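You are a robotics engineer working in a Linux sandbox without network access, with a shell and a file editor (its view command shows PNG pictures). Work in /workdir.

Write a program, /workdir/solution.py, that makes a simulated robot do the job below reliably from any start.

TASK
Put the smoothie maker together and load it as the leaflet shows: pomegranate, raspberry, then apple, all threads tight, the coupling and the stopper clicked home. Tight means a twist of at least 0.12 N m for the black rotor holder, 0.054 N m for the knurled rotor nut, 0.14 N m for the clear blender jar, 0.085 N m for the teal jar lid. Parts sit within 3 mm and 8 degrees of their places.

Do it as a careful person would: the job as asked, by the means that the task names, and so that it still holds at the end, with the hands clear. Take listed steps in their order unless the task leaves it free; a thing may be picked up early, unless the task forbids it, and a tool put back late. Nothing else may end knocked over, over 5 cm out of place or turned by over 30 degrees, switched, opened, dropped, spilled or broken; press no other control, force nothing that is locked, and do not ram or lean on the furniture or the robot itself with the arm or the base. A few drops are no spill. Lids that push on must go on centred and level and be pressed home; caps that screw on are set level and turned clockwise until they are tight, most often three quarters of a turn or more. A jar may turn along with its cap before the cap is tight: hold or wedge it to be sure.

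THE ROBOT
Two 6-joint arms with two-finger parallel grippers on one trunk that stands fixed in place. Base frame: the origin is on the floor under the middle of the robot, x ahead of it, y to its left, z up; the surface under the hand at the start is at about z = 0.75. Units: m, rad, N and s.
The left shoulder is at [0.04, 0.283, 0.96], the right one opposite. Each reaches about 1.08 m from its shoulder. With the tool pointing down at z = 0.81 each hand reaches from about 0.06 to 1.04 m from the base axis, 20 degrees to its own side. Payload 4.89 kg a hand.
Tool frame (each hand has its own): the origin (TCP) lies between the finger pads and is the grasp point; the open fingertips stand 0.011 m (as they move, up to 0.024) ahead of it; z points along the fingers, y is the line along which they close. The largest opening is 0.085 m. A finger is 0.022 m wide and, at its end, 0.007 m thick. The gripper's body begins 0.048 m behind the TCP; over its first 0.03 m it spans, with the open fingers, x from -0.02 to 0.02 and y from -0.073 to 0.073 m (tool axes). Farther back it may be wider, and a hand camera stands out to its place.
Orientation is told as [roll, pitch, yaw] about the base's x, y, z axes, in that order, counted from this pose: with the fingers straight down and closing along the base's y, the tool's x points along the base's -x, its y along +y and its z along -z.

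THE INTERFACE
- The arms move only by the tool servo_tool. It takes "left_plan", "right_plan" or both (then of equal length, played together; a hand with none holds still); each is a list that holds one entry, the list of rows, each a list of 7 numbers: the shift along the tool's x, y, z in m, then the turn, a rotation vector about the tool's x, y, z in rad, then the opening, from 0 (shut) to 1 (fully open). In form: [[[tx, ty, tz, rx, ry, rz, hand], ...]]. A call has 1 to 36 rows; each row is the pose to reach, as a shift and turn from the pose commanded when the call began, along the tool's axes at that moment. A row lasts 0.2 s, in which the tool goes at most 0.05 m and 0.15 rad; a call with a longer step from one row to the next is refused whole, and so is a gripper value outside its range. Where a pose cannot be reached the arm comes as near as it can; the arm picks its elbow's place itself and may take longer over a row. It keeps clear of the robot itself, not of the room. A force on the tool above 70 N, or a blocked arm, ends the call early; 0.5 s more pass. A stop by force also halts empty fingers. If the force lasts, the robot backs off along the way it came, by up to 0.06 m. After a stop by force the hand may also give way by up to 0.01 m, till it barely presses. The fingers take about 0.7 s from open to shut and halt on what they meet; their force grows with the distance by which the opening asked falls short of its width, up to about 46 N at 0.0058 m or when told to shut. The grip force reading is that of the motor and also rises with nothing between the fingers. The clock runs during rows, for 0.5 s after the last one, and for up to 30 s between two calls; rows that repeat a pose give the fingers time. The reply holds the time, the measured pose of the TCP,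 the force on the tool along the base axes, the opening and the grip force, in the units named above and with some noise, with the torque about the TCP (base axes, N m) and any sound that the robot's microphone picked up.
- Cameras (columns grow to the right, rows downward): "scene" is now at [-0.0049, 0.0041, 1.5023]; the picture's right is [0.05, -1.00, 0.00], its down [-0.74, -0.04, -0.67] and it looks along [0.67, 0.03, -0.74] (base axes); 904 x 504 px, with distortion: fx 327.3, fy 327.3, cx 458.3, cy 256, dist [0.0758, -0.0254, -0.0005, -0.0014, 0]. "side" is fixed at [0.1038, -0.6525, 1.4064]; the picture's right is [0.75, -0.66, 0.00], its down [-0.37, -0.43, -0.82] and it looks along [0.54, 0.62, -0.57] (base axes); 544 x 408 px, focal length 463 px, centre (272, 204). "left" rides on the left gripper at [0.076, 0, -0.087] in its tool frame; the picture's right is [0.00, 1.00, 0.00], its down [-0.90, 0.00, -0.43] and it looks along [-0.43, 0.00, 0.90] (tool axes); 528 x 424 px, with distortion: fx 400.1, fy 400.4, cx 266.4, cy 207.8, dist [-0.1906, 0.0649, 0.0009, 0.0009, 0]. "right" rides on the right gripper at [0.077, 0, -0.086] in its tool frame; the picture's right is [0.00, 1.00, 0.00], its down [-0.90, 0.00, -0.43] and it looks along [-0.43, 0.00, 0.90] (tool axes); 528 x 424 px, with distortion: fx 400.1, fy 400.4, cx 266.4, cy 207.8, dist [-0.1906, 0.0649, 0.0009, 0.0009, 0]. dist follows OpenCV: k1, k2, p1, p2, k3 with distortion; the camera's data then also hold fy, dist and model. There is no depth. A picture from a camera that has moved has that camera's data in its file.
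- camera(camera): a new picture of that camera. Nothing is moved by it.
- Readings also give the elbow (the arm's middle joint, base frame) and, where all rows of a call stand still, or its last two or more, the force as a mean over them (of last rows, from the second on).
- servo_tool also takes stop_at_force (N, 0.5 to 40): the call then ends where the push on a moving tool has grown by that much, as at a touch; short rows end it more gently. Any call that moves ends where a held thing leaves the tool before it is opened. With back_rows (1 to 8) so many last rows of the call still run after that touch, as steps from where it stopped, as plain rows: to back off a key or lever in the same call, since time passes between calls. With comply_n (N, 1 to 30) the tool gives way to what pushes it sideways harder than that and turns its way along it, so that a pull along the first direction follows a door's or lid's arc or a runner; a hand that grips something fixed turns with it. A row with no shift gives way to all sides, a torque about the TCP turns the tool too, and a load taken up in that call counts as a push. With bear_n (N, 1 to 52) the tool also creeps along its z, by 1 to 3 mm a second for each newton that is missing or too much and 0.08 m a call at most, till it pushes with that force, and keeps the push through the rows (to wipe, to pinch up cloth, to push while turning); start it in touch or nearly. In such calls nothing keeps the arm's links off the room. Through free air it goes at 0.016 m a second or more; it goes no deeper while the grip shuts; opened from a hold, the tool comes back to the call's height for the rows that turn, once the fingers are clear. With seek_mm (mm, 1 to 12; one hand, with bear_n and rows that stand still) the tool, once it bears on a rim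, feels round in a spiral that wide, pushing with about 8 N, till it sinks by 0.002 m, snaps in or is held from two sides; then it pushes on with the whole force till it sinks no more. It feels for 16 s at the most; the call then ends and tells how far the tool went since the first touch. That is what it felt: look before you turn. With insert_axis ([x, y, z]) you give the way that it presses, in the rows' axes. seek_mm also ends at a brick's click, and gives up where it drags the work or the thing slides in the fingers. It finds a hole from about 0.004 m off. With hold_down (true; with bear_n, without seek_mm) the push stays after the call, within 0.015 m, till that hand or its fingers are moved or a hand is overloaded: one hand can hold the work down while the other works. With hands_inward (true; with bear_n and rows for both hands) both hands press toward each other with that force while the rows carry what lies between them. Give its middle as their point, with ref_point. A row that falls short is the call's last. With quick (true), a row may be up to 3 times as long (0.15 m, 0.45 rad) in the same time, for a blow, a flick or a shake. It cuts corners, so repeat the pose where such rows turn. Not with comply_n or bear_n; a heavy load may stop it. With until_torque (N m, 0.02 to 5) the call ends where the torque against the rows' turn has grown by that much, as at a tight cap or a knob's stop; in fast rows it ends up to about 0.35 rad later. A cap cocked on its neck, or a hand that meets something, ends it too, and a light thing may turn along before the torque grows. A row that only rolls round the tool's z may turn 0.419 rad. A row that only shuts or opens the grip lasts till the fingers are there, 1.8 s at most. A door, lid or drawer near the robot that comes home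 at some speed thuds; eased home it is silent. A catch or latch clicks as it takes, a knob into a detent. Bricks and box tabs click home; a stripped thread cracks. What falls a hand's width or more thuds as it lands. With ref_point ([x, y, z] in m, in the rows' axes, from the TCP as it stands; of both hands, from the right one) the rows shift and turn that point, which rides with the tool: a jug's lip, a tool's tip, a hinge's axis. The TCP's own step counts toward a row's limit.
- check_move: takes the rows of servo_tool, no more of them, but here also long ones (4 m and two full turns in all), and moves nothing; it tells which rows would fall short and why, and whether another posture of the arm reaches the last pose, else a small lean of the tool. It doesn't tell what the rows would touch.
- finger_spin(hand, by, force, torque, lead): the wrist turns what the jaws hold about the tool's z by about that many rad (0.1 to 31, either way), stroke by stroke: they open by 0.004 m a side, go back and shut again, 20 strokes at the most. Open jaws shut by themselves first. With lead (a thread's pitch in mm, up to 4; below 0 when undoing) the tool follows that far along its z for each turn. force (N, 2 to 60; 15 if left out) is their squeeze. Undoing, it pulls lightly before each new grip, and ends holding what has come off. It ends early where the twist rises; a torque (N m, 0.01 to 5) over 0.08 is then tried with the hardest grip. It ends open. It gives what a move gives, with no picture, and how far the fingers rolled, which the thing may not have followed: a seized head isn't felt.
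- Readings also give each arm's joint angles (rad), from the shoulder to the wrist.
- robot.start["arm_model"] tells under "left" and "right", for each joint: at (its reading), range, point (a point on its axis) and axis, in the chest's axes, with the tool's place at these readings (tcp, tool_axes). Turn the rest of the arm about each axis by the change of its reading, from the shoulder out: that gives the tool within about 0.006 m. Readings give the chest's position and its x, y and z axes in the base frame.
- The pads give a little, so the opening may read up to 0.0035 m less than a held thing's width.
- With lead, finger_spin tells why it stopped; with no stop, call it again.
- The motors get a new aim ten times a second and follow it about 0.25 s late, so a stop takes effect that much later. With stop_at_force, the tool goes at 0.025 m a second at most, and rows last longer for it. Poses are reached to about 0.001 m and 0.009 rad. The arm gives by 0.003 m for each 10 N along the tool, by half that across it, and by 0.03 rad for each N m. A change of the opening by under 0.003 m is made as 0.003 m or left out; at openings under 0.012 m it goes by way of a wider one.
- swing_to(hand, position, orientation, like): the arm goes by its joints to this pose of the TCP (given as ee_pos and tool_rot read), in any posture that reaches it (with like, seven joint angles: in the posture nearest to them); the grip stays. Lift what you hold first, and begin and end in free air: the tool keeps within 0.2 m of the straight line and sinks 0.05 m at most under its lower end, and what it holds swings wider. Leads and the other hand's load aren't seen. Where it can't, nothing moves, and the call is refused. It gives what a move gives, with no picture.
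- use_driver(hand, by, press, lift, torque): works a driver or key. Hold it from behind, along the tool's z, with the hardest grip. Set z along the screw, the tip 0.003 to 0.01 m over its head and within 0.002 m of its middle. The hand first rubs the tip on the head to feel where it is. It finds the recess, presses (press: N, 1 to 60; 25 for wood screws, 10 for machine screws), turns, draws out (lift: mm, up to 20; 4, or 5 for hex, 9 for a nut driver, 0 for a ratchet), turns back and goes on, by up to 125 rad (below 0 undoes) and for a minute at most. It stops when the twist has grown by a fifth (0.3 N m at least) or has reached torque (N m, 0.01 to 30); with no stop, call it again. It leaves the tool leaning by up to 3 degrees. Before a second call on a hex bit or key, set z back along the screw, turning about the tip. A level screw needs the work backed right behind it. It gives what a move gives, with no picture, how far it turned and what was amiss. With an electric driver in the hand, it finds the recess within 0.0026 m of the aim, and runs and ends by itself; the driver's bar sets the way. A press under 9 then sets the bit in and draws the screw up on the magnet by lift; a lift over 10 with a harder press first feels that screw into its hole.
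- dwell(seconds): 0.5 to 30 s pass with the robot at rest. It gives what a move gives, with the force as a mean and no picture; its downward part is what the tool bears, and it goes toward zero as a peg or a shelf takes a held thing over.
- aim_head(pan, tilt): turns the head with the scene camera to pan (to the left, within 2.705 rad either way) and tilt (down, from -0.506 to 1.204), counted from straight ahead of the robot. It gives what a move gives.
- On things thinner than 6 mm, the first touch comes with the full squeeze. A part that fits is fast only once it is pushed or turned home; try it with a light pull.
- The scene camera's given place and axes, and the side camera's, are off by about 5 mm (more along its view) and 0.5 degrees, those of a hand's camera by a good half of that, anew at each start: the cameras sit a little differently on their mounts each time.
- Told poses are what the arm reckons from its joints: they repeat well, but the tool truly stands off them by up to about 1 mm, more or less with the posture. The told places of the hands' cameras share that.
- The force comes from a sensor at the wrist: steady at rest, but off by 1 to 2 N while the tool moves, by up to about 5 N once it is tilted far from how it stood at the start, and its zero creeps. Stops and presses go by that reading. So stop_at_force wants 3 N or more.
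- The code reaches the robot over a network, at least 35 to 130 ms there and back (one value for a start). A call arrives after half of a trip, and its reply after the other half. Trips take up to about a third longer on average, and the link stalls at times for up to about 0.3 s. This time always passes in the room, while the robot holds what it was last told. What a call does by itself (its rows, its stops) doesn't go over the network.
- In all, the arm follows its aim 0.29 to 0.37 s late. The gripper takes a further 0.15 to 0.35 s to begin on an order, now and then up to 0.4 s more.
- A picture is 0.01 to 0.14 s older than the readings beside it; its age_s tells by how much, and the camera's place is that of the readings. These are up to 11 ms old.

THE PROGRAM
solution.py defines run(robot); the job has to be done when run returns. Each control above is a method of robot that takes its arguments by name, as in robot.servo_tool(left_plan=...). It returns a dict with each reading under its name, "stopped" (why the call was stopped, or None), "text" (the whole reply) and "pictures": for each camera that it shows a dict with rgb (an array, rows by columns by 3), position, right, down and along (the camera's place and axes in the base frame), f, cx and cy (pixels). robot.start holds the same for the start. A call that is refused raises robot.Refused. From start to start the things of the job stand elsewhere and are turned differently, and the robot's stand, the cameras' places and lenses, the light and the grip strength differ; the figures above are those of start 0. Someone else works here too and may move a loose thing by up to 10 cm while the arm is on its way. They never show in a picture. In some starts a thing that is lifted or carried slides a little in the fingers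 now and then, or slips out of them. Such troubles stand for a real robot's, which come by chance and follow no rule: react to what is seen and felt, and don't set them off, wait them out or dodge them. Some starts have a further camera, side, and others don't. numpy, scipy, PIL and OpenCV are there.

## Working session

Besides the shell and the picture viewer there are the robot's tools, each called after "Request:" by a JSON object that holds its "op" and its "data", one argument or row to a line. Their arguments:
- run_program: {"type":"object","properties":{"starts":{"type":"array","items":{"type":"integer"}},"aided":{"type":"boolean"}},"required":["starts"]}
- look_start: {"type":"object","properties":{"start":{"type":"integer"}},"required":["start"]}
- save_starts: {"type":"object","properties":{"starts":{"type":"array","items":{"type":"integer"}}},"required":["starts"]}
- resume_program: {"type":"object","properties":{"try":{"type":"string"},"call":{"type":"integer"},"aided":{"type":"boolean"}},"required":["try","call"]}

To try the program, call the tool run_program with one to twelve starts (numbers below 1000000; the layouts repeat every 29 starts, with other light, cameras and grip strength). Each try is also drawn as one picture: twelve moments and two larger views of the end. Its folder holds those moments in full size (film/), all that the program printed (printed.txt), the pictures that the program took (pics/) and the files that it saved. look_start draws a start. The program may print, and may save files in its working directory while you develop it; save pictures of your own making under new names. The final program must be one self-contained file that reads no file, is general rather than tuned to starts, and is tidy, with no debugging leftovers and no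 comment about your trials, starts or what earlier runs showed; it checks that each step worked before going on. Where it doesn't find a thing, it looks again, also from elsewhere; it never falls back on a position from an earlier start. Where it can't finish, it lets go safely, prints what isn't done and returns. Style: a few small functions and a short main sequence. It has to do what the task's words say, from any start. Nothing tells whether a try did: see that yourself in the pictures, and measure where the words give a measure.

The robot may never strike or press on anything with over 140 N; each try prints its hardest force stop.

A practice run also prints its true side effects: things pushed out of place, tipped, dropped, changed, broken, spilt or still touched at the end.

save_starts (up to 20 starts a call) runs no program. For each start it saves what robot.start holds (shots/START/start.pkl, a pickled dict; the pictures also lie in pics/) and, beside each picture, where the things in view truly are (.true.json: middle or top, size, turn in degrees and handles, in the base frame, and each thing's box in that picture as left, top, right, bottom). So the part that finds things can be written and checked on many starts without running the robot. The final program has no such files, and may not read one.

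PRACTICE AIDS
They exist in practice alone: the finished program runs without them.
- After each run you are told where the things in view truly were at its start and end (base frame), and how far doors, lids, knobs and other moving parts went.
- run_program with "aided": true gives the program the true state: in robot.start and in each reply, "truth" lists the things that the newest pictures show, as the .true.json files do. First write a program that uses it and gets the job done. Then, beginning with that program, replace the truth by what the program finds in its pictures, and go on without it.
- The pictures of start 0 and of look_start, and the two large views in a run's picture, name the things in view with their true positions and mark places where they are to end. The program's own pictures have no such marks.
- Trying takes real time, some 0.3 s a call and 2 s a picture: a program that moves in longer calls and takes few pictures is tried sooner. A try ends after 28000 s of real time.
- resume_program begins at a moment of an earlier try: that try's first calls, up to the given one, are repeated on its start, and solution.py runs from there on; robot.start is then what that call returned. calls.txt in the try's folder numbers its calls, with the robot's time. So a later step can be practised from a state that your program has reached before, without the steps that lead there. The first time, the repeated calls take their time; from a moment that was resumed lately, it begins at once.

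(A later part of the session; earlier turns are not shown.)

View /workdir/v/b.png

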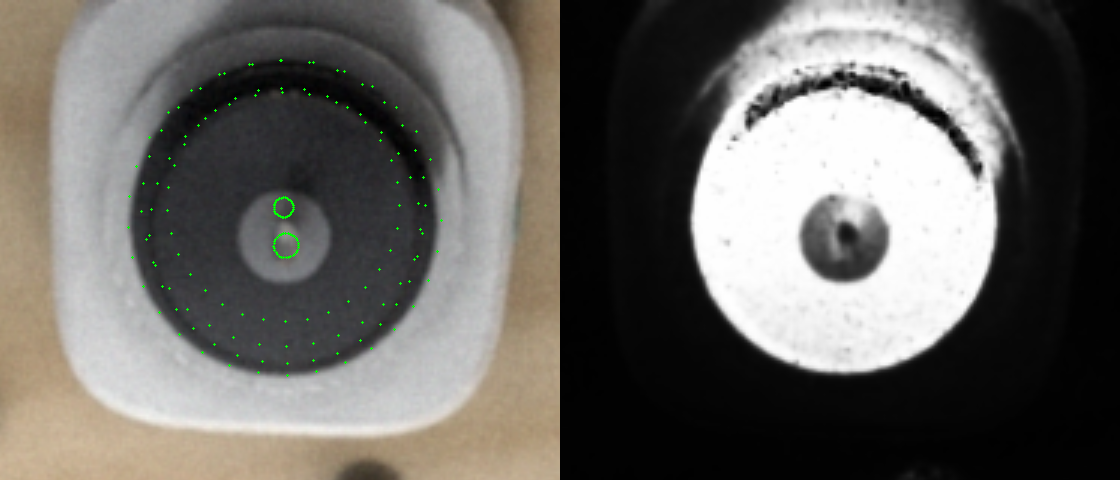

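```bash
cd /workdir; ls; wc -l dev/*.py; cat build.py; cat dev/kin.py dev/see.py
```

```text
body.py
build.py
dev
lay.py
lib0.py
mont.py
nn.sh
pic.py
pics
runs
shots
solution.py
start0
v
   65 dev/bench.py
   23 dev/colstat.py
   17 dev/data.py
   85 dev/hand.py
  284 dev/job.py
  107 dev/kin.py
   14 dev/ld.py
  101 dev/plan.py
  119 dev/scene.py
  242 dev/see.py
   13 dev/t1.py
   19 dev/t2.py
   16 dev/t3.py
   27 dev/t4.py
   17 dev/t5.py
   39 dev/tail.py
   33 dev/x1.py
 1221 total
import sys,re
final=len(sys.argv)>1 and sys.argv[1]=='final'
out=open('dev/kin.py').read().rstrip()
for n in ('see','bench','hand','plan','scene','job'):
    out+='\n\n\n'+open(f'dev/{n}.py').read().split('#---\n')[1].rstrip()
out+='\n'
if final: out=''.join(l for l in out.splitlines(True) if not l.rstrip().endswith('#dev'))
else:
    out+=open('dev/tail.py').read()
    if len(sys.argv)>1: out+=open(sys.argv[1]).read()
open('solution.py','w').write(out); compile(out,'solution.py','exec'); print(len(out.splitlines()),'lines')
import collections
import copy
import itertools

import cv2
import numpy as np
from scipy import ndimage, optimize
from scipy.spatial.transform import Rotation

UP = np.array([0.0, 0.0, 1.0])
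TABLE = 0.75
DOWN = np.diag([-1.0, 1.0, -1.0])
EYE = np.array([0.076, 0.0, -0.087])
GAZE = np.array([-0.30, 0.0, 0.954])


def unit(v):
    return v / np.linalg.norm(v)


def turn(rotvec):
    return Rotation.from_rotvec(rotvec).as_matrix()


def swing(a, b):
    """The shortest rotation that takes direction a to direction b."""
    normal = np.cross(a, b)
    return turn(normal * np.arctan2(np.linalg.norm(normal), a @ b) / max(np.linalg.norm(normal), 1e-9))


def upright(yaw):
    return turn(UP * yaw) @ DOWN


class Arm:
    def __init__(self, robot, side):
        self.robot, self.side, self.reading = robot, side, robot.start
        self.sign = 1 if side == "left" else -1
        self.shoulder = np.array([0.06, 0.42 * self.sign, 0.96])
        self.opening = 0.085

    def read(self, name):
        return np.array(self.reading[f"{self.side}_{name}"])

    def pose(self):
        return self.read("ee_pos"), Rotation.from_euler("xyz", self.read("tool_rot")).as_matrix() @ DOWN

    def posture(self, p, R):
        """Shoulder pan, wrist pitch, wrist yaw and wrist roll; and the corners of the arm from the flange to the forearm."""
        wrist = p - 0.242 * R[:, 2]
        x, y, _ = wrist - self.shoulder
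        pan = np.arctan2(y, x) + np.arcsin(0.134 * self.sign / max(np.hypot(x, y), 0.14))
        ahead, across = np.array([[np.cos(pan), np.sin(pan), 0], [-np.sin(pan), np.cos(pan), 0]])
        pitch = np.arctan2(R[:, 2] @ ahead, -R[2, 2])
        link = np.cos(pitch) * ahead + np.sin(pitch) * UP
        angles = np.array([pan, pitch, np.arcsin(R[:, 2] @ across), np.arctan2(-R[:, 1] @ link, -R[:, 0] @ link)])
        return angles, np.array([p - 0.17 * R[:, 2], wrist, wrist - 0.1 * link, wrist - 0.1 * link + 0.134 * self.sign * across])

    def roll(self, p, R):
        return self.posture(p, R)[0][3]

    def reaches(self, p, R):
        angles, corners = self.posture(p, R)
        return 0.33 < np.linalg.norm(corners[3] - self.shoulder) < 0.808 and all(np.abs(angles[1:]) < [1.2, 1.0, 2.95])

    def links(self, p, R):
        corners = self.posture(p, R)[1]
        return np.vstack([np.linspace(corners[:3], corners[1:], 3).reshape(-1, 3), np.linspace(corners[3], self.shoulder, 9)[1:4]])

    @staticmethod
    def attitude(angles):
        pan, pitch, yaw, roll = angles
        return Rotation.from_euler("ZYX", [pan, -pitch, yaw]).as_matrix() @ upright(roll)

    def between(self, start, goal, step=0.04):
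        """Poses along a straight line, with the wrist turning the way that its joints allow."""
        a, b = self.posture(*start)[0], self.posture(*goal)[0]
        n = int(max(np.linalg.norm(goal[0] - start[0]) / step, np.abs(b - a).sum() / 0.13)) + 1
        return [(start[0] + (goal[0] - start[0]) * k, self.attitude(a + (b - a) * k)) for k in np.arange(1, n + 1) / n]

    def rows(self, rows, **options):
        plan = [[float(x) for x in (*row, self.opening / 0.085)] for row in rows]
        self.reading = self.robot.servo_tool(**{f"{self.side}_plan": [plan]}, **options)
        return self.reading["stopped"]

    def follow(self, poses, **options):
        for i in range(0, len(poses), 30):
            p0, R0 = self.pose()
            rows = [(*R0.T @ (p - p0), *Rotation.from_matrix(R0.T @ R).as_rotvec()) for p, R in poses[i:i + 30]]
            if self.rows(rows, **options):
                return self.reading["stopped"]

    def line(self, p, R=None, step=0.04, **options):
        start = self.pose()
        return self.follow(self.between(start, (p, start[1] if R is None else R), step), **options)

    def grip(self, opening):
        if self.opening != min(opening, 0.085):
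            self.opening = min(opening, 0.085)
            self.rows([np.zeros(6)])


def gazes(eye, target):
    """Tool poses that put the hand's camera at eye with the target clear of the fingers."""
    for yaw in np.arange(0, 6.28, 0.26):
        R = swing(-UP, unit(target - eye)) @ upright(yaw) @ swing(GAZE, UP)
        yield eye - R @ EYE, R
from kin import *
#---
# Middle and half-width of each colour as (brightness, redness, yellowness), relative to the table's wood.
COLOURS = {
    "wood": ((-0.1, 0.0, 0.0), (1.0, 0.05, 0.13)),
    "timber": ((-0.2, 0.0, 0.08), (1.1, 0.06, 0.2)),
    "neutral": ((0.1, 0.0, -0.25), (0.9, 0.12, 0.12)),
    "white": ((0.4, 0.0, -0.24), (0.55, 0.12, 0.11)),
    "steel": ((-0.4, 0.0, -0.27), (0.6, 0.1, 0.12)),
    "black": ((-1.3, 0.0, -0.29), (0.85, 0.15, 0.17)),
    "glass": ((0.0, -0.1, -0.13), (0.8, 0.07, 0.14)),
    "orange": ((-0.4, 0.13, 0.65), (1.0, 0.3, 0.36)),
    "teal": ((-0.3, -0.8, -0.23), (1.2, 0.55, 0.25)),
    "pink": ((-0.4, 1.15, -0.52), (0.7, 0.65, 0.3)),
    "red": ((-1.1, 0.95, -0.33), (0.65, 0.6, 0.25)),
    "cream": ((0.1, -0.1, 0.03), (0.7, 0.06, 0.2)),
}


def drum(radius, low, high):
    angle = np.arange(32) * np.pi / 16
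    return np.array([(radius * np.cos(a), radius * np.sin(a), z) for a in angle for z in (low, high)])


def block(x, y, low, high):
    return np.array(list(itertools.product((-x, x), (-y, y), (low, high))))


def housing():
    corners = drum(0.026, 0.0, 0.064)
    return corners + np.sign(corners.round(6)) * [1, 1, 0] * (0.029 - 0.09 * corners[:, 2:])


class Part:
    """A thing on the table: convex pieces of known colour, and where its middle is and how it lies."""

    def __init__(self, name, pieces, top=None, turns=1, floors=(0.0,), apart=False):
        corners = np.vstack([points for _, points in pieces])
        self.name, self.turns, self.floors, self.apart = name, turns, floors, apart
        self.radius, self.height = corners[:, 1].max(), corners[:, 2].max()
        self.pieces, self.top = ([(colour, points - UP * self.height / 2) for colour, points in p] for p in (pieces, top or pieces))
        self.score, self.middle, self.axes = 0.0, None, np.eye(3)

    def solids(self):
        return [points @ self.axes.T + self.middle for colour, points in self.pieces if colour]

    def moved(self, middle, axes):
        twin = copy.copy(self)
        twin.middle, twin.axes = middle, axes
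        return twin

    def heading(self):
        x, y, _ = self.axes[:, 2 if self.lies() else 0]
        return np.arctan2(y, x)

    def corners(self):
        return np.vstack([points for _, points in self.pieces])

    def lies(self):
        return self.axes[2, 2] < 0.7

    def foot(self):
        return self.middle[2] - (self.radius if self.lies() else self.height / 2)

    def rests(self, lying):
        """The attitudes and the heights of the middle in which it can come to rest."""
        if lying:
            return [turn(UP * k * np.pi / 12) @ turn([0, np.pi / 2, 0]) for k in range(24)], [TABLE + self.radius]
        return [turn(UP * k * np.pi / 12) for k in range(self.turns)], [TABLE + floor + self.height / 2 for floor in self.floors]


def kit():
    puck, plate = drum(0.023, 0, 0.026), (0.0, 0.007)
    return {part.name: part for part in [
        Part("base", [("neutral", housing()), ("neutral", drum(0.035, 0.06, 0.076))], turns=6),
        Part("coupling", [("orange", drum(0.0102, 0, 0.014))]),
        Part("holder", [("black", drum(0.0294, 0, 0.025)), ("black", drum(0.024, 0, 0.038)), ("black", drum(0.002, 0, 0.055))]),
        Part("ring", [("pink", drum(0.0294, 0, 0.005)), (None, drum(0.0228, 0.003, 0.003))], floors=(0.016, 0.0)),
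        Part("rotor", [("steel", drum(0.0065, 0, 0.01)), ("steel", block(0.02, 0.002, 0.003, 0.007)),
                       ("steel", block(0.002, 0.02, 0.003, 0.007))], turns=6, floors=(0.016, 0.0), apart=True),
        Part("nut", [("steel", drum(0.0104, 0, 0.012))], apart=True),
        Part("jar", [("teal", drum(0.0294, 0, 0.014)), ("glass", drum(0.0285, 0.014, 0.122))],
             top=[("white", drum(0.0294, 0.118, 0.122)), (None, drum(0.0255, 0.121, 0.121))]),
        Part("pomegranate", [("red", puck)], floors=plate),
        Part("raspberry", [("pink", puck)], floors=plate),
        Part("apple", [("cream", puck)], floors=plate),
        Part("lid", [("teal", drum(0.0255, 0, 0.007)), ("teal", drum(0.0295, 0.007, 0.021))]),
        Part("stopper", [("white", drum(0.0095, 0, 0.007)), ("white", drum(0.0125, 0.007, 0.018))], apart=True),
        Part("plate", [("white", block(0.12, 0.0425, 0, 0.007))], turns=12),
        Part("board", [("timber", block(0.088, 0.04, 0, 0.007))]),
    ]}


class Eye:
    """What is learnt about a hand's camera: how it sits on its mount, and how the table looks in it."""

    def __init__(self):
        self.mount, self.wood = np.zeros(6), np.zeros(3)

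    def balance(self, views):
        tones = np.vstack([view.tones[::4, ::4].reshape(-1, 3) for view in views])
        self.wood = np.median(tones[(np.abs(tones - [5.0, 0.0, 0.32]) < [1.0, 0.15, 0.2]).all(1)], axis=0)


class View:
    def __init__(self, picture, eye):
        self.eye, self.lens = eye, picture
        self.position = np.array(picture["position"])
        self.axes = np.array([picture["right"], picture["down"], picture["along"]])
        r, g, b = cv2.split(np.log(cv2.GaussianBlur(picture["rgb"].astype(np.float32), (0, 0), 0.8) + 8))
        self.tones = np.dstack([(r + g + b) / 3, r - g - 0.6 * (g - b), g - b])

    def project(self, points):
        q = (points - self.position) @ self.axes.T @ turn(self.eye.mount[3:]) - self.eye.mount[:3]
        xy = np.clip(q[..., :2] / np.maximum(q[..., 2:], 1e-3), -1.2, 1.2)
        k1, k2, p1, p2 = self.lens["dist"][:4]
        r2 = (xy ** 2).sum(-1, keepdims=True)
        xy = xy * (1 + k1 * r2 + k2 * r2 ** 2 + 2 * xy @ [[p2], [p1]]) + r2 * [p2, p1]
        return xy * [self.lens["f"], self.lens["fy"]] + [self.lens["cx"], self.lens["cy"]]

    def shows(self, pixels, margin=0):
        """Whether these pixels lie in the picture and clear of the open fingers."""
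        rows, columns = self.tones.shape[:2]
        aside = np.abs(pixels[..., 0] - columns / 2) + margin
        low = pixels[..., 1] + margin
        return (aside < columns / 2) & (pixels[..., 1] > margin) & (low < np.where(aside < 125, rows, 270))

    def likeness(self, colour, window=np.s_[:]):
        middle, width = np.float32(COLOURS[colour])
        off = (((self.tones[window] - np.float32(self.eye.wood) - middle) / width) ** 2).sum(-1)
        return 1 / (1 + off ** 3)

    def stencils(self, pieces, centre):
        """The outline of the pieces per colour, about their centre: positive inside, negative just outside."""
        pieces = [(colour, self.project(points + centre) - self.project(centre)) for colour, points in pieces]
        band = int(1.6 / np.linalg.norm(centre - self.position)) + 2
        half = int(min(max(np.abs(outline).max() for _, outline in pieces), 250)) + band + 2
        masks = {colour: np.zeros((2 * half + 1,) * 2, np.uint8) for colour, _ in pieces if colour}
        for colour, outline in pieces:
            fill(masks[colour or pieces[0][0]], outline + half, 255 if colour else 0)
        for colour, mask in masks.items():
            inside = np.float32(mask) / 255
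            around = grow(inside, band) - inside
            yield colour, cv2.GaussianBlur(inside / max(inside.sum(), 1) - around / max(around.sum(), 1), (0, 0), 1.2)

    def agreement(self, part, spots, axes, typical):
        """How well the picture shows the part with its middle at each spot, and whether it could show it."""
        facing = axes[:, 2] @ unit(self.position - typical) > 0.7
        pieces = [(colour, points @ axes.T) for colour, points in (part.top if facing else part.pieces)]
        rise = UP * pieces[0][1][:, 2].mean()
        pixels = self.project(spots + rise)
        seen = self.shows(pixels, min(250 * part.radius / np.linalg.norm(typical - self.position), 30))
        if not seen.any():
            return np.zeros(seen.shape), seen
        stencils = list(self.stencils([(colour, points - rise) for colour, points in pieces], typical + rise))
        half = len(stencils[0][1]) // 2 + 2
        left, top, right, bottom = np.int32([*np.maximum(pixels[seen].min(0) - half, 0), *pixels[seen].max(0) + half])
        window = np.s_[top:bottom, left:right]
        score = np.mean([cv2.filter2D(self.likeness(colour, window), -1, stencil) for colour, stencil in stencils], 0)
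        if part.apart and typical[2] < TABLE + 0.025:
            score = np.sqrt(score.clip(0) * cv2.filter2D(self.likeness("timber", window), -1, -stencils[0][1]).clip(0))
        return sample(score, pixels - [left, top]) * seen, seen


def fill(image, points, value):
    smooth = cv2.LINE_AA if image.dtype == np.uint8 else cv2.LINE_8
    return cv2.fillConvexPoly(image, cv2.convexHull(np.int32(np.round(points * 16))), value, smooth, 4)


def grow(image, radius, how=cv2.MORPH_DILATE):
    return cv2.morphologyEx(image, how, cv2.getStructuringElement(cv2.MORPH_ELLIPSE, (2 * radius + 1,) * 2))


def sample(image, pixels):
    return ndimage.map_coordinates(image, [pixels[..., 1], pixels[..., 0]], order=1)


def lattice(middle, reach, step):
    x, y = (np.arange(-r, r + step / 2, step) for r in np.broadcast_to(reach, 2))
    return middle + np.stack(np.meshgrid(x, y, 0.0, indexing="ij"), -1)[:, :, 0]


def evidence(part, views, spots, axes, typical=None):
    """The mean agreement of the views that could show the part; what few of many views cover counts less."""
    scores, seen = zip(*(view.agreement(part, spots, axes, np.append(view.position[:2], spots[0, 0, 2]) if typical is None else typical)
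                         for view in views))
    return np.sum(scores, 0) / (np.sum(seen, 0) + (0.4 if len(views) > 4 else 1e-6))


def fit(part, views, guess, attitudes, heights, reach=0.012):
    """The best score, middle and axes of the part near a guess."""
    best = (-1.0, guess, attitudes[0])
    for axes, z in itertools.product(attitudes, heights):
        spots = lattice(np.append(guess[:2], z), reach, reach / 40)
        score = evidence(part, views, spots, axes, np.append(guess[:2], z))
        best = max(best, (score.max(), spots.reshape(-1, 3)[score.argmax()], axes), key=lambda found: found[0])
    return best


def refine(part, views, guess, axes, heights):
    """As fit, and with the turn about the vertical found to a degree or two where that matters."""
    score, guess, axes = fit(part, views, guess, [axes], heights)
    for step in (0.09, 0.03) if part.turns > 1 or axes[2, 2] < 0.7 else ():
        score, guess, axes = fit(part, views, guess, [turn(UP * k * step) @ axes for k in (-1, 0, 1)], [guess[2]], 0.008)
    return score, guess, axes


def search(part, views, lying, taken=(), around=None):
    """The best score, middle and axes of the part around a place, or anywhere on the table, away from the things taken."""
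    attitudes, heights = part.rests(lying)
    if around is None:
        spots = lattice(np.array([0.75, 0.0, heights[0]]), (0.45, 0.55), 0.004)
    else:
        spots, heights = lattice(around, 0.12, 0.003), [around[2]]
    score = np.max([evidence(part, views, spots, axes) for axes in attitudes[::2]], 0)
    for other in taken:
        score[np.linalg.norm((spots - other.middle)[..., :2], axis=-1) < other.radius + 0.008] = 0
    peaks = np.flatnonzero(score == ndimage.maximum_filter(score, 13))
    guesses = spots.reshape(-1, 3)[peaks[np.argsort(-score.flat[peaks])[:3]]]
    _, middle, axes = max((fit(part, views, guess, attitudes, heights[:1]) for guess in guesses), key=lambda found: found[0])
    return refine(part, views, middle, axes, heights)


def calibrate(eyes, sightings):
    """Finds how the cameras sit on their mounts from (part, views) pairs: all views must put a part in one place."""
    marks = []
    for k, (part, views) in enumerate(sightings):
        for view in views:
            score, middle, _ = fit(part, [view], part.middle, [part.axes], [part.middle[2]], 0.016)
            marks += [(k, view, view.project(middle))] * int(score > 0.35)
    places = np.array([part.middle for part, _ in sightings])
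    loose = np.array([[0.05, 0.05, 0.004 if len(part.floors) > 1 else 0.0003] for part, _ in sightings])
    spread = np.concatenate([np.tile(np.repeat([0.003, 0.006], 3), len(eyes)), loose.ravel()])

    def misses(x):
        values = x * spread
        for eye, mount in zip(eyes, values[:6 * len(eyes)].reshape(-1, 6)):
            eye.mount = mount
        shifted = places + values[6 * len(eyes):].reshape(-1, 3)
        return np.concatenate([x] + [(view.project(shifted[k]) - pixel) / 0.7 for k, view, pixel in marks])

    misses(optimize.least_squares(misses, np.zeros(len(spread)), loss="soft_l1").x)
```

```bash
cd /workdir; cat dev/bench.py dev/hand.py dev/plan.py
```

```text
from see import *
#---
CELL = 0.002
SPOTS = lattice(np.array([0.7, 0.0, TABLE]), (0.6, 0.8), CELL)


def cells(points):
    """Column and row in the map for each point."""
    return (points[..., 1::-1] - SPOTS[0, 0, 1::-1]) / CELL


def beneath(image, points):
    column, row = np.moveaxis(np.int32(cells(points).round()), -1, 0)
    return image[..., row.clip(0, SPOTS.shape[0] - 1), column.clip(0, SPOTS.shape[1] - 1)]


def stamp(heights, things):
    heights = heights.copy()
    for solid in sorted((solid for thing in things for solid in thing.solids()), key=lambda solid: solid[:, 2].max()):
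        np.maximum(heights, fill(np.zeros_like(heights), cells(solid), solid[:, 2].max() - TABLE), out=heights)
    return heights


def chart(views, things):
    """Where the table's top is, and how high everything stands on it that is no part of the job."""
    bare, odd, white = np.zeros((3, *SPOTS.shape[:2]), bool)
    for view in views:
        pixels = view.project(SPOTS)
        known = np.zeros(view.tones.shape[:2], np.float32)
        for solid in (solid for thing in things for solid in thing.solids()):
            fill(known, view.project(solid), 1)
        seen = view.shows(pixels, 2)
        unknown = seen & (sample(grow(known, 5), pixels) < 0.5)
        bare |= seen & (sample(view.likeness("wood"), pixels) > 0.5)
        white |= unknown & (sample(view.likeness("white"), pixels) > 0.5)
        odd |= unknown
    wood = grow(np.uint8(bare), 5, cv2.MORPH_OPEN)
    top = grow(fill(np.zeros(bare.shape, np.float32), np.argwhere(wood)[:, ::-1], 1), 6, cv2.MORPH_ERODE) > 0
    clutter = grow(grow(np.uint8(top & odd & ~bare), 2, cv2.MORPH_CLOSE), 4, cv2.MORPH_OPEN) > 0
    # Wide white things are the leaflets, which lean back from their front edges.
    sheets = grow(grow(np.uint8(clutter & white), 8, cv2.MORPH_CLOSE), 14, cv2.MORPH_OPEN)
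    slope = np.zeros(bare.shape, np.float32)
    for row in range(1, len(slope)):
        slope[row] = (slope[row - 1] + 2 * CELL) * ((sheets[row] > 0) | (slope[row - 1] > 0) & (wood[row] == 0))
    return top, np.maximum(np.float32(0.085) * (clutter & (grow(slope, 4) == 0)), cv2.dilate(slope.clip(0, 0.28), np.ones((9, 15))))


class Room:
    """Tells how well the arm, and what it holds, keep off everything on the table."""

    MARGINS = (0.002, 0.004, 0.008, 0.014)

    def __init__(self, heights):
        self.near = np.array([grow(heights + margin * (heights > 0.017), round(margin / CELL)) for margin in self.MARGINS])
        self.wide = cv2.dilate(heights, np.ones((51, 51)))

    def margin(self, arm, poses, shape):
        """How many of the margins the shape, given in the tool's axes, keeps in all poses; -1 where the arm can't go."""
        if not all(arm.reaches(*pose) for pose in poses):
            return -1
        links = np.vstack([arm.links(*pose) for pose in poses])
        if (links[:, 2] < TABLE + 0.065 + beneath(self.wide, links)).any():
            return -1
        points = np.vstack([shape @ R.T + p for p, R in poses])
        return int((points[:, 2] > TABLE + beneath(self.near, points)).all(1).sum())
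from bench import *
#---
class Trouble(Exception):
    """A step did not go as it should."""


def fingertips(opening):
    """How far the fingertips stand ahead of the TCP."""
    return np.interp(opening, [0.02, 0.03, 0.046, 0.059, 0.07, 0.085], [0.0241, 0.0236, 0.0217, 0.019, 0.0162, 0.0109])


def gripper(*openings):
    """Points on the outside of the gripper and its camera, in the tool's axes."""
    points = [*itertools.product(np.linspace(-0.055, 0.11, 12), (-0.02, 0.02), (-0.088, -0.125)),
              *itertools.product(np.linspace(0.06, 0.11, 4), (-0.02, 0.02), [-0.07]),
              *itertools.product((-0.02, 0.02), np.linspace(-0.04, 0.04, 6), [-0.048]), *drum(0.042, -0.078, -0.14)]
    for opening, back in itertools.product(openings, np.arange(0, 0.076, 0.0075)):
        wide = np.interp(back, [0.035, 0.06], [0.011, 0.02])
        out = opening / 2 + np.interp(back, [0, 0.012, 0.032, 0.05, 0.075], [0.007, 0.012, 0.016, 0.035, 0.066 - 0.38 * opening])
        points += itertools.product(np.linspace(-wide, wide, 4), (-out, -opening / 2, opening / 2, out), [fingertips(opening) - back])
    return np.array(points)


class Hand(Arm):
    """An arm that knows its camera and its load, and finds its way through the room."""

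    def __init__(self, robot, side):
        super().__init__(robot, side)
        self.eye, self.load, self.offset, self.axes = Eye(), None, np.zeros(3), np.eye(3)
        self.rest = np.array([0.32, 0.62 * self.sign, 1.12]), upright(0)

    def shape(self):
        if self.load is None:
            return gripper(self.opening)
        return np.vstack([gripper(self.read("gripper_width")), self.load.corners() @ self.axes.T + self.offset])

    def holding(self, middle, axes):
        """The tool's pose that gives the load this place."""
        R = axes @ self.axes.T
        return middle - R @ self.offset, R

    def snap(self):
        return View(self.robot.camera(camera=self.side)["pictures"][self.side], self.eye)

    def go(self, p, R=None, **options):
        if self.line(p, R, **options):
            raise Trouble(f"the {self.side} hand was stopped: {self.reading['stopped']}")

    def raised(self, p, R, height):
        """The pose at another height, drawn toward the shoulder as far as the reach asks."""
        poses = [(np.append((p + (self.shoulder - p) * k)[:2], height), R) for k in np.arange(0, 0.3, 0.01)]
        return next((pose for pose in poses if self.reaches(*pose)), poses[0])

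    def travel(self, room, p, R):
        """Goes up, over and down, as low as leaves room all the way."""
        start, shape = self.pose(), self.shape()
        wanted = np.clip(min(room.margin(self, [pose], shape) for pose in (start, (p, R))), 0, 3)
        hang = -min((shape @ attitude[2]).min() for attitude in (start[1], R))
        for height in np.arange(max(start[0][2], p[2], TABLE + 0.065 + hang), 1.26, 0.025):
            corners = [self.raised(*start, height), self.raised(p, R, height), (p, R)]
            poses = [pose for leg in zip([start] + corners, corners) for pose in self.between(*leg, 0.015)]
            if room.margin(self, poses[1:], shape) >= wanted:
                for corner in corners[int(height < start[0][2] + 0.002):]:
                    self.go(*corner, step=0.02 if corner[0][2] < self.pose()[0][2] - 0.005 else 0.04)
                return
        raise Trouble(f"the {self.side} hand finds no way")

    def look(self, room, target, distance, roll):
        """A picture of the target from as nearly above as the arm can manage, with about this roll of the wrist."""
        shape = gripper(self.opening, 0.085)
        for inward in np.arange(0, 2.0, 0.15):
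            eye = target + distance * unit(UP + inward * unit((self.shoulder - target) * [1, 1, 0]))
            poses = [pose for pose in gazes(eye, target) if room.margin(self, [pose], shape) > 3]
            if poses:
                self.travel(room, *min(poses, key=lambda pose: abs(self.roll(*pose) - roll)))
                self.grip(0.085)
                return self.snap()
        raise Trouble(f"the {self.side} hand finds no place to look from")

    def touch(self, p, force=4):
        """Goes slowly to p and tells whether something was felt on the way."""
        stopped = self.line(p, step=0.003, stop_at_force=force)
        if stopped and "as much as was asked" not in stopped:
            raise Trouble(f"the {self.side} hand was stopped: {stopped}")
        return bool(stopped)
from hand import *
#---
# How each part is held (width in the grip, fingertips over its foot), which part shows where it goes, how high its foot
# is over the table when home and when caught on a rim, and the twist that it is given; in the leaflet's order.
Fit = collections.namedtuple("Fit", "width tips mark home rim twist", defaults=[None] * 4)
FITS = {
    "base": Fit(0.07, 0.065),
    "coupling": Fit(0.0204, 0.005, "base", 0.066, 0.074),
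    "holder": Fit(0.0588, 0.014, "coupling", 0.066, 0.076, 0.26),
    "ring": Fit(0.006, 0.0015, "holder", 0.0905, 0.104),
    "rotor": Fit(0.0264, 0.001, "ring", 0.104, 0.1217),
    "nut": Fit(0.0209, 0.003, "ring", 0.115, 0.1217, 0.14),
    "jar": Fit(0.0588, 0.097, "ring", 0.0955, 0.104, 0.28),
    "pomegranate": Fit(0.046, 0.014, "jar", 0.127, 0.2175),
    "raspberry": Fit(0.046, 0.014, "jar", 0.153, 0.2175),
    "apple": Fit(0.046, 0.014, "jar", 0.179, 0.2175),
    "lid": Fit(0.059, 0.0095, "jar", 0.211, 0.2175, 0.24),
    "stopper": Fit(0.025, 0.009, "lid", 0.225, 0.232),
}
ORDER = list(FITS)[1:]
SLACK, HOVER, REACH = 0.014, 0.05, 0.85
TILTS = [0.0] + [sign * tilt for tilt in (0.18, 0.34, 0.48, 0.62, 0.78) for sign in (1, -1)]
Plan = collections.namedtuple("Plan", "hand p R width margin put", defaults=[None])


def apart(a, b):
    return np.linalg.norm((a - b)[..., :2], axis=-1)


def racked(part):
    return part.name == "ring" and part.foot() > TABLE + 0.012


def grasps(part, tilts):
    """Tool poses that have the standing part between the pads, with the width that it has there."""
    width, tips = FITS[part.name][:2]
    aside = (part.radius - width / 2) * (part.name == "ring")
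    yaws = part.heading() + (np.arange(0.5, 4) * np.pi / 2 if part.name == "rotor" else np.arange(24) * np.pi / 12)
    for tilt, yaw in itertools.product(tilts, yaws):
        R = upright(yaw) @ turn([0, tilt, 0])
        corner = 0.011 * abs(np.sin(tilt))
        height = max(part.foot() + tips - corner, min(part.foot(), TABLE + 0.007) + 0.001 + corner)
        tip = np.append(part.middle[:2] + R[:2, 2] * 0.008, height) + R[:, 1] * aside
        yield tip - R[:, 2] * fingertips(width), R, width


def lying_grasps(part, tilts):
    """The same for a part that lies on its side: the hand may lean along it and roll round it."""
    width, axis = FITS[part.name].width, part.axes[:, 2]
    for tilt, roll, yaw in itertools.product(tilts, (0, 0.2, -0.2, 0.36, -0.36, 0.5, -0.5), (0, np.pi)):
        R = turn(axis * roll) @ upright(part.heading() + yaw) @ turn([0, tilt, 0])
        below = 0.011 * abs(R[2, 0]) + (width / 2 + SLACK) * abs(R[2, 1]) + 0.0015
        depth = min(0.011, (part.radius - below) / -R[2, 2])
        tip = part.middle - axis * (R[:, 2] @ axis) * max(part.height / 2 - 0.025, 0) / 0.7 + R[:, 2] * depth
        if depth > 0.002:
            yield tip - R[:, 2] * fingertips(width), R, width


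def rack_grasps(ring, _):
    """The same for the ring on its stand, whose boss leaves room inside the ring only for a corner of a fingertip."""
    for k, side, pitch in itertools.product(range(24), (1, -1), (0.4, -0.4)):
        out = side * upright(k * np.pi / 12)[:, 1]
        R = turn(np.cross(UP, out) * 0.35) @ turn(out * pitch) @ upright(k * np.pi / 12)
        corner = ring.middle + out * (ring.radius - 0.0033) - UP * 0.0015
        yield corner - R[:, 2] * fingertips(0) + R[:, 0] * np.copysign(0.01, R[2, 0]), R, 0.004


def way_in(p, R, lift=0.0):
    return [(p + UP * lift, R), (p + UP * 0.02, R), (p - R[:, 2] * HOVER / 2, R), (p - R[:, 2] * HOVER, R)]


def options(part, hands, room, tilts):
    """The ways to take the part that keep off everything else, the roomiest and most upright first."""
    found, shape = [], None
    kind = rack_grasps if racked(part) else lying_grasps if part.lies() else grasps
    for (p, R, width), hand in itertools.product(kind(part, tilts), hands):
        shape = gripper(width, width + SLACK) if shape is None else shape
        margin = room.margin(hand, way_in(p, R), shape) if hand.reaches(p, R) else 0
        if margin > 0:
            cost = 2.5 * np.hypot(*R[:2, 2]) - min(margin, 3.3) + 0.05 * abs(hand.roll(p, R) - 1.5) + apart(p, hand.shoulder)
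            found.append((cost, Plan(hand, p, R, width, margin)))
    return [plan for _, plan in sorted(found, key=lambda option: option[0])]


def rights(part, plan):
    """Whether the hand comes enough from the part's top for standing it on its foot."""
    return plan.R[:, 2] @ part.axes[:, 2] < -0.55


def placings(part, plan, room, spots):
    """Poses in which the hand can put the part down, on its foot where the grasp allows, and the part as it then is."""
    hand, stand = plan.hand, rights(part, plan)
    shape = np.vstack([gripper(plan.width, plan.width + SLACK), (part.corners() @ part.axes.T + part.middle - plan.p) @ plan.R])
    turns = [turn(UP * k * np.pi / 12) @ (swing(part.axes[:, 2], UP) if stand else np.eye(3)) for k in range(24)]
    wrist = hand.posture(plan.p, plan.R)[0] * [0, 1, 0, 1]
    for spot in spots:
        middle = spot + UP * (part.height / 2 if stand else part.radius)
        poses = [(middle + Q @ (plan.p - part.middle), Q @ plan.R, part.moved(middle, Q @ part.axes)) for Q in turns
                 if stand or Q @ part.axes[:, 2] @ unit(hand.shoulder - middle) > 0.8]
        poses.sort(key=lambda pose: np.abs(hand.posture(*pose[:2])[0] - wrist) @ [0, 1, 2, 0.3])
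        yield from itertools.islice((pose for pose in poses if room.margin(hand, way_in(*pose[:2], 0.008), shape) > 3), 1)
```

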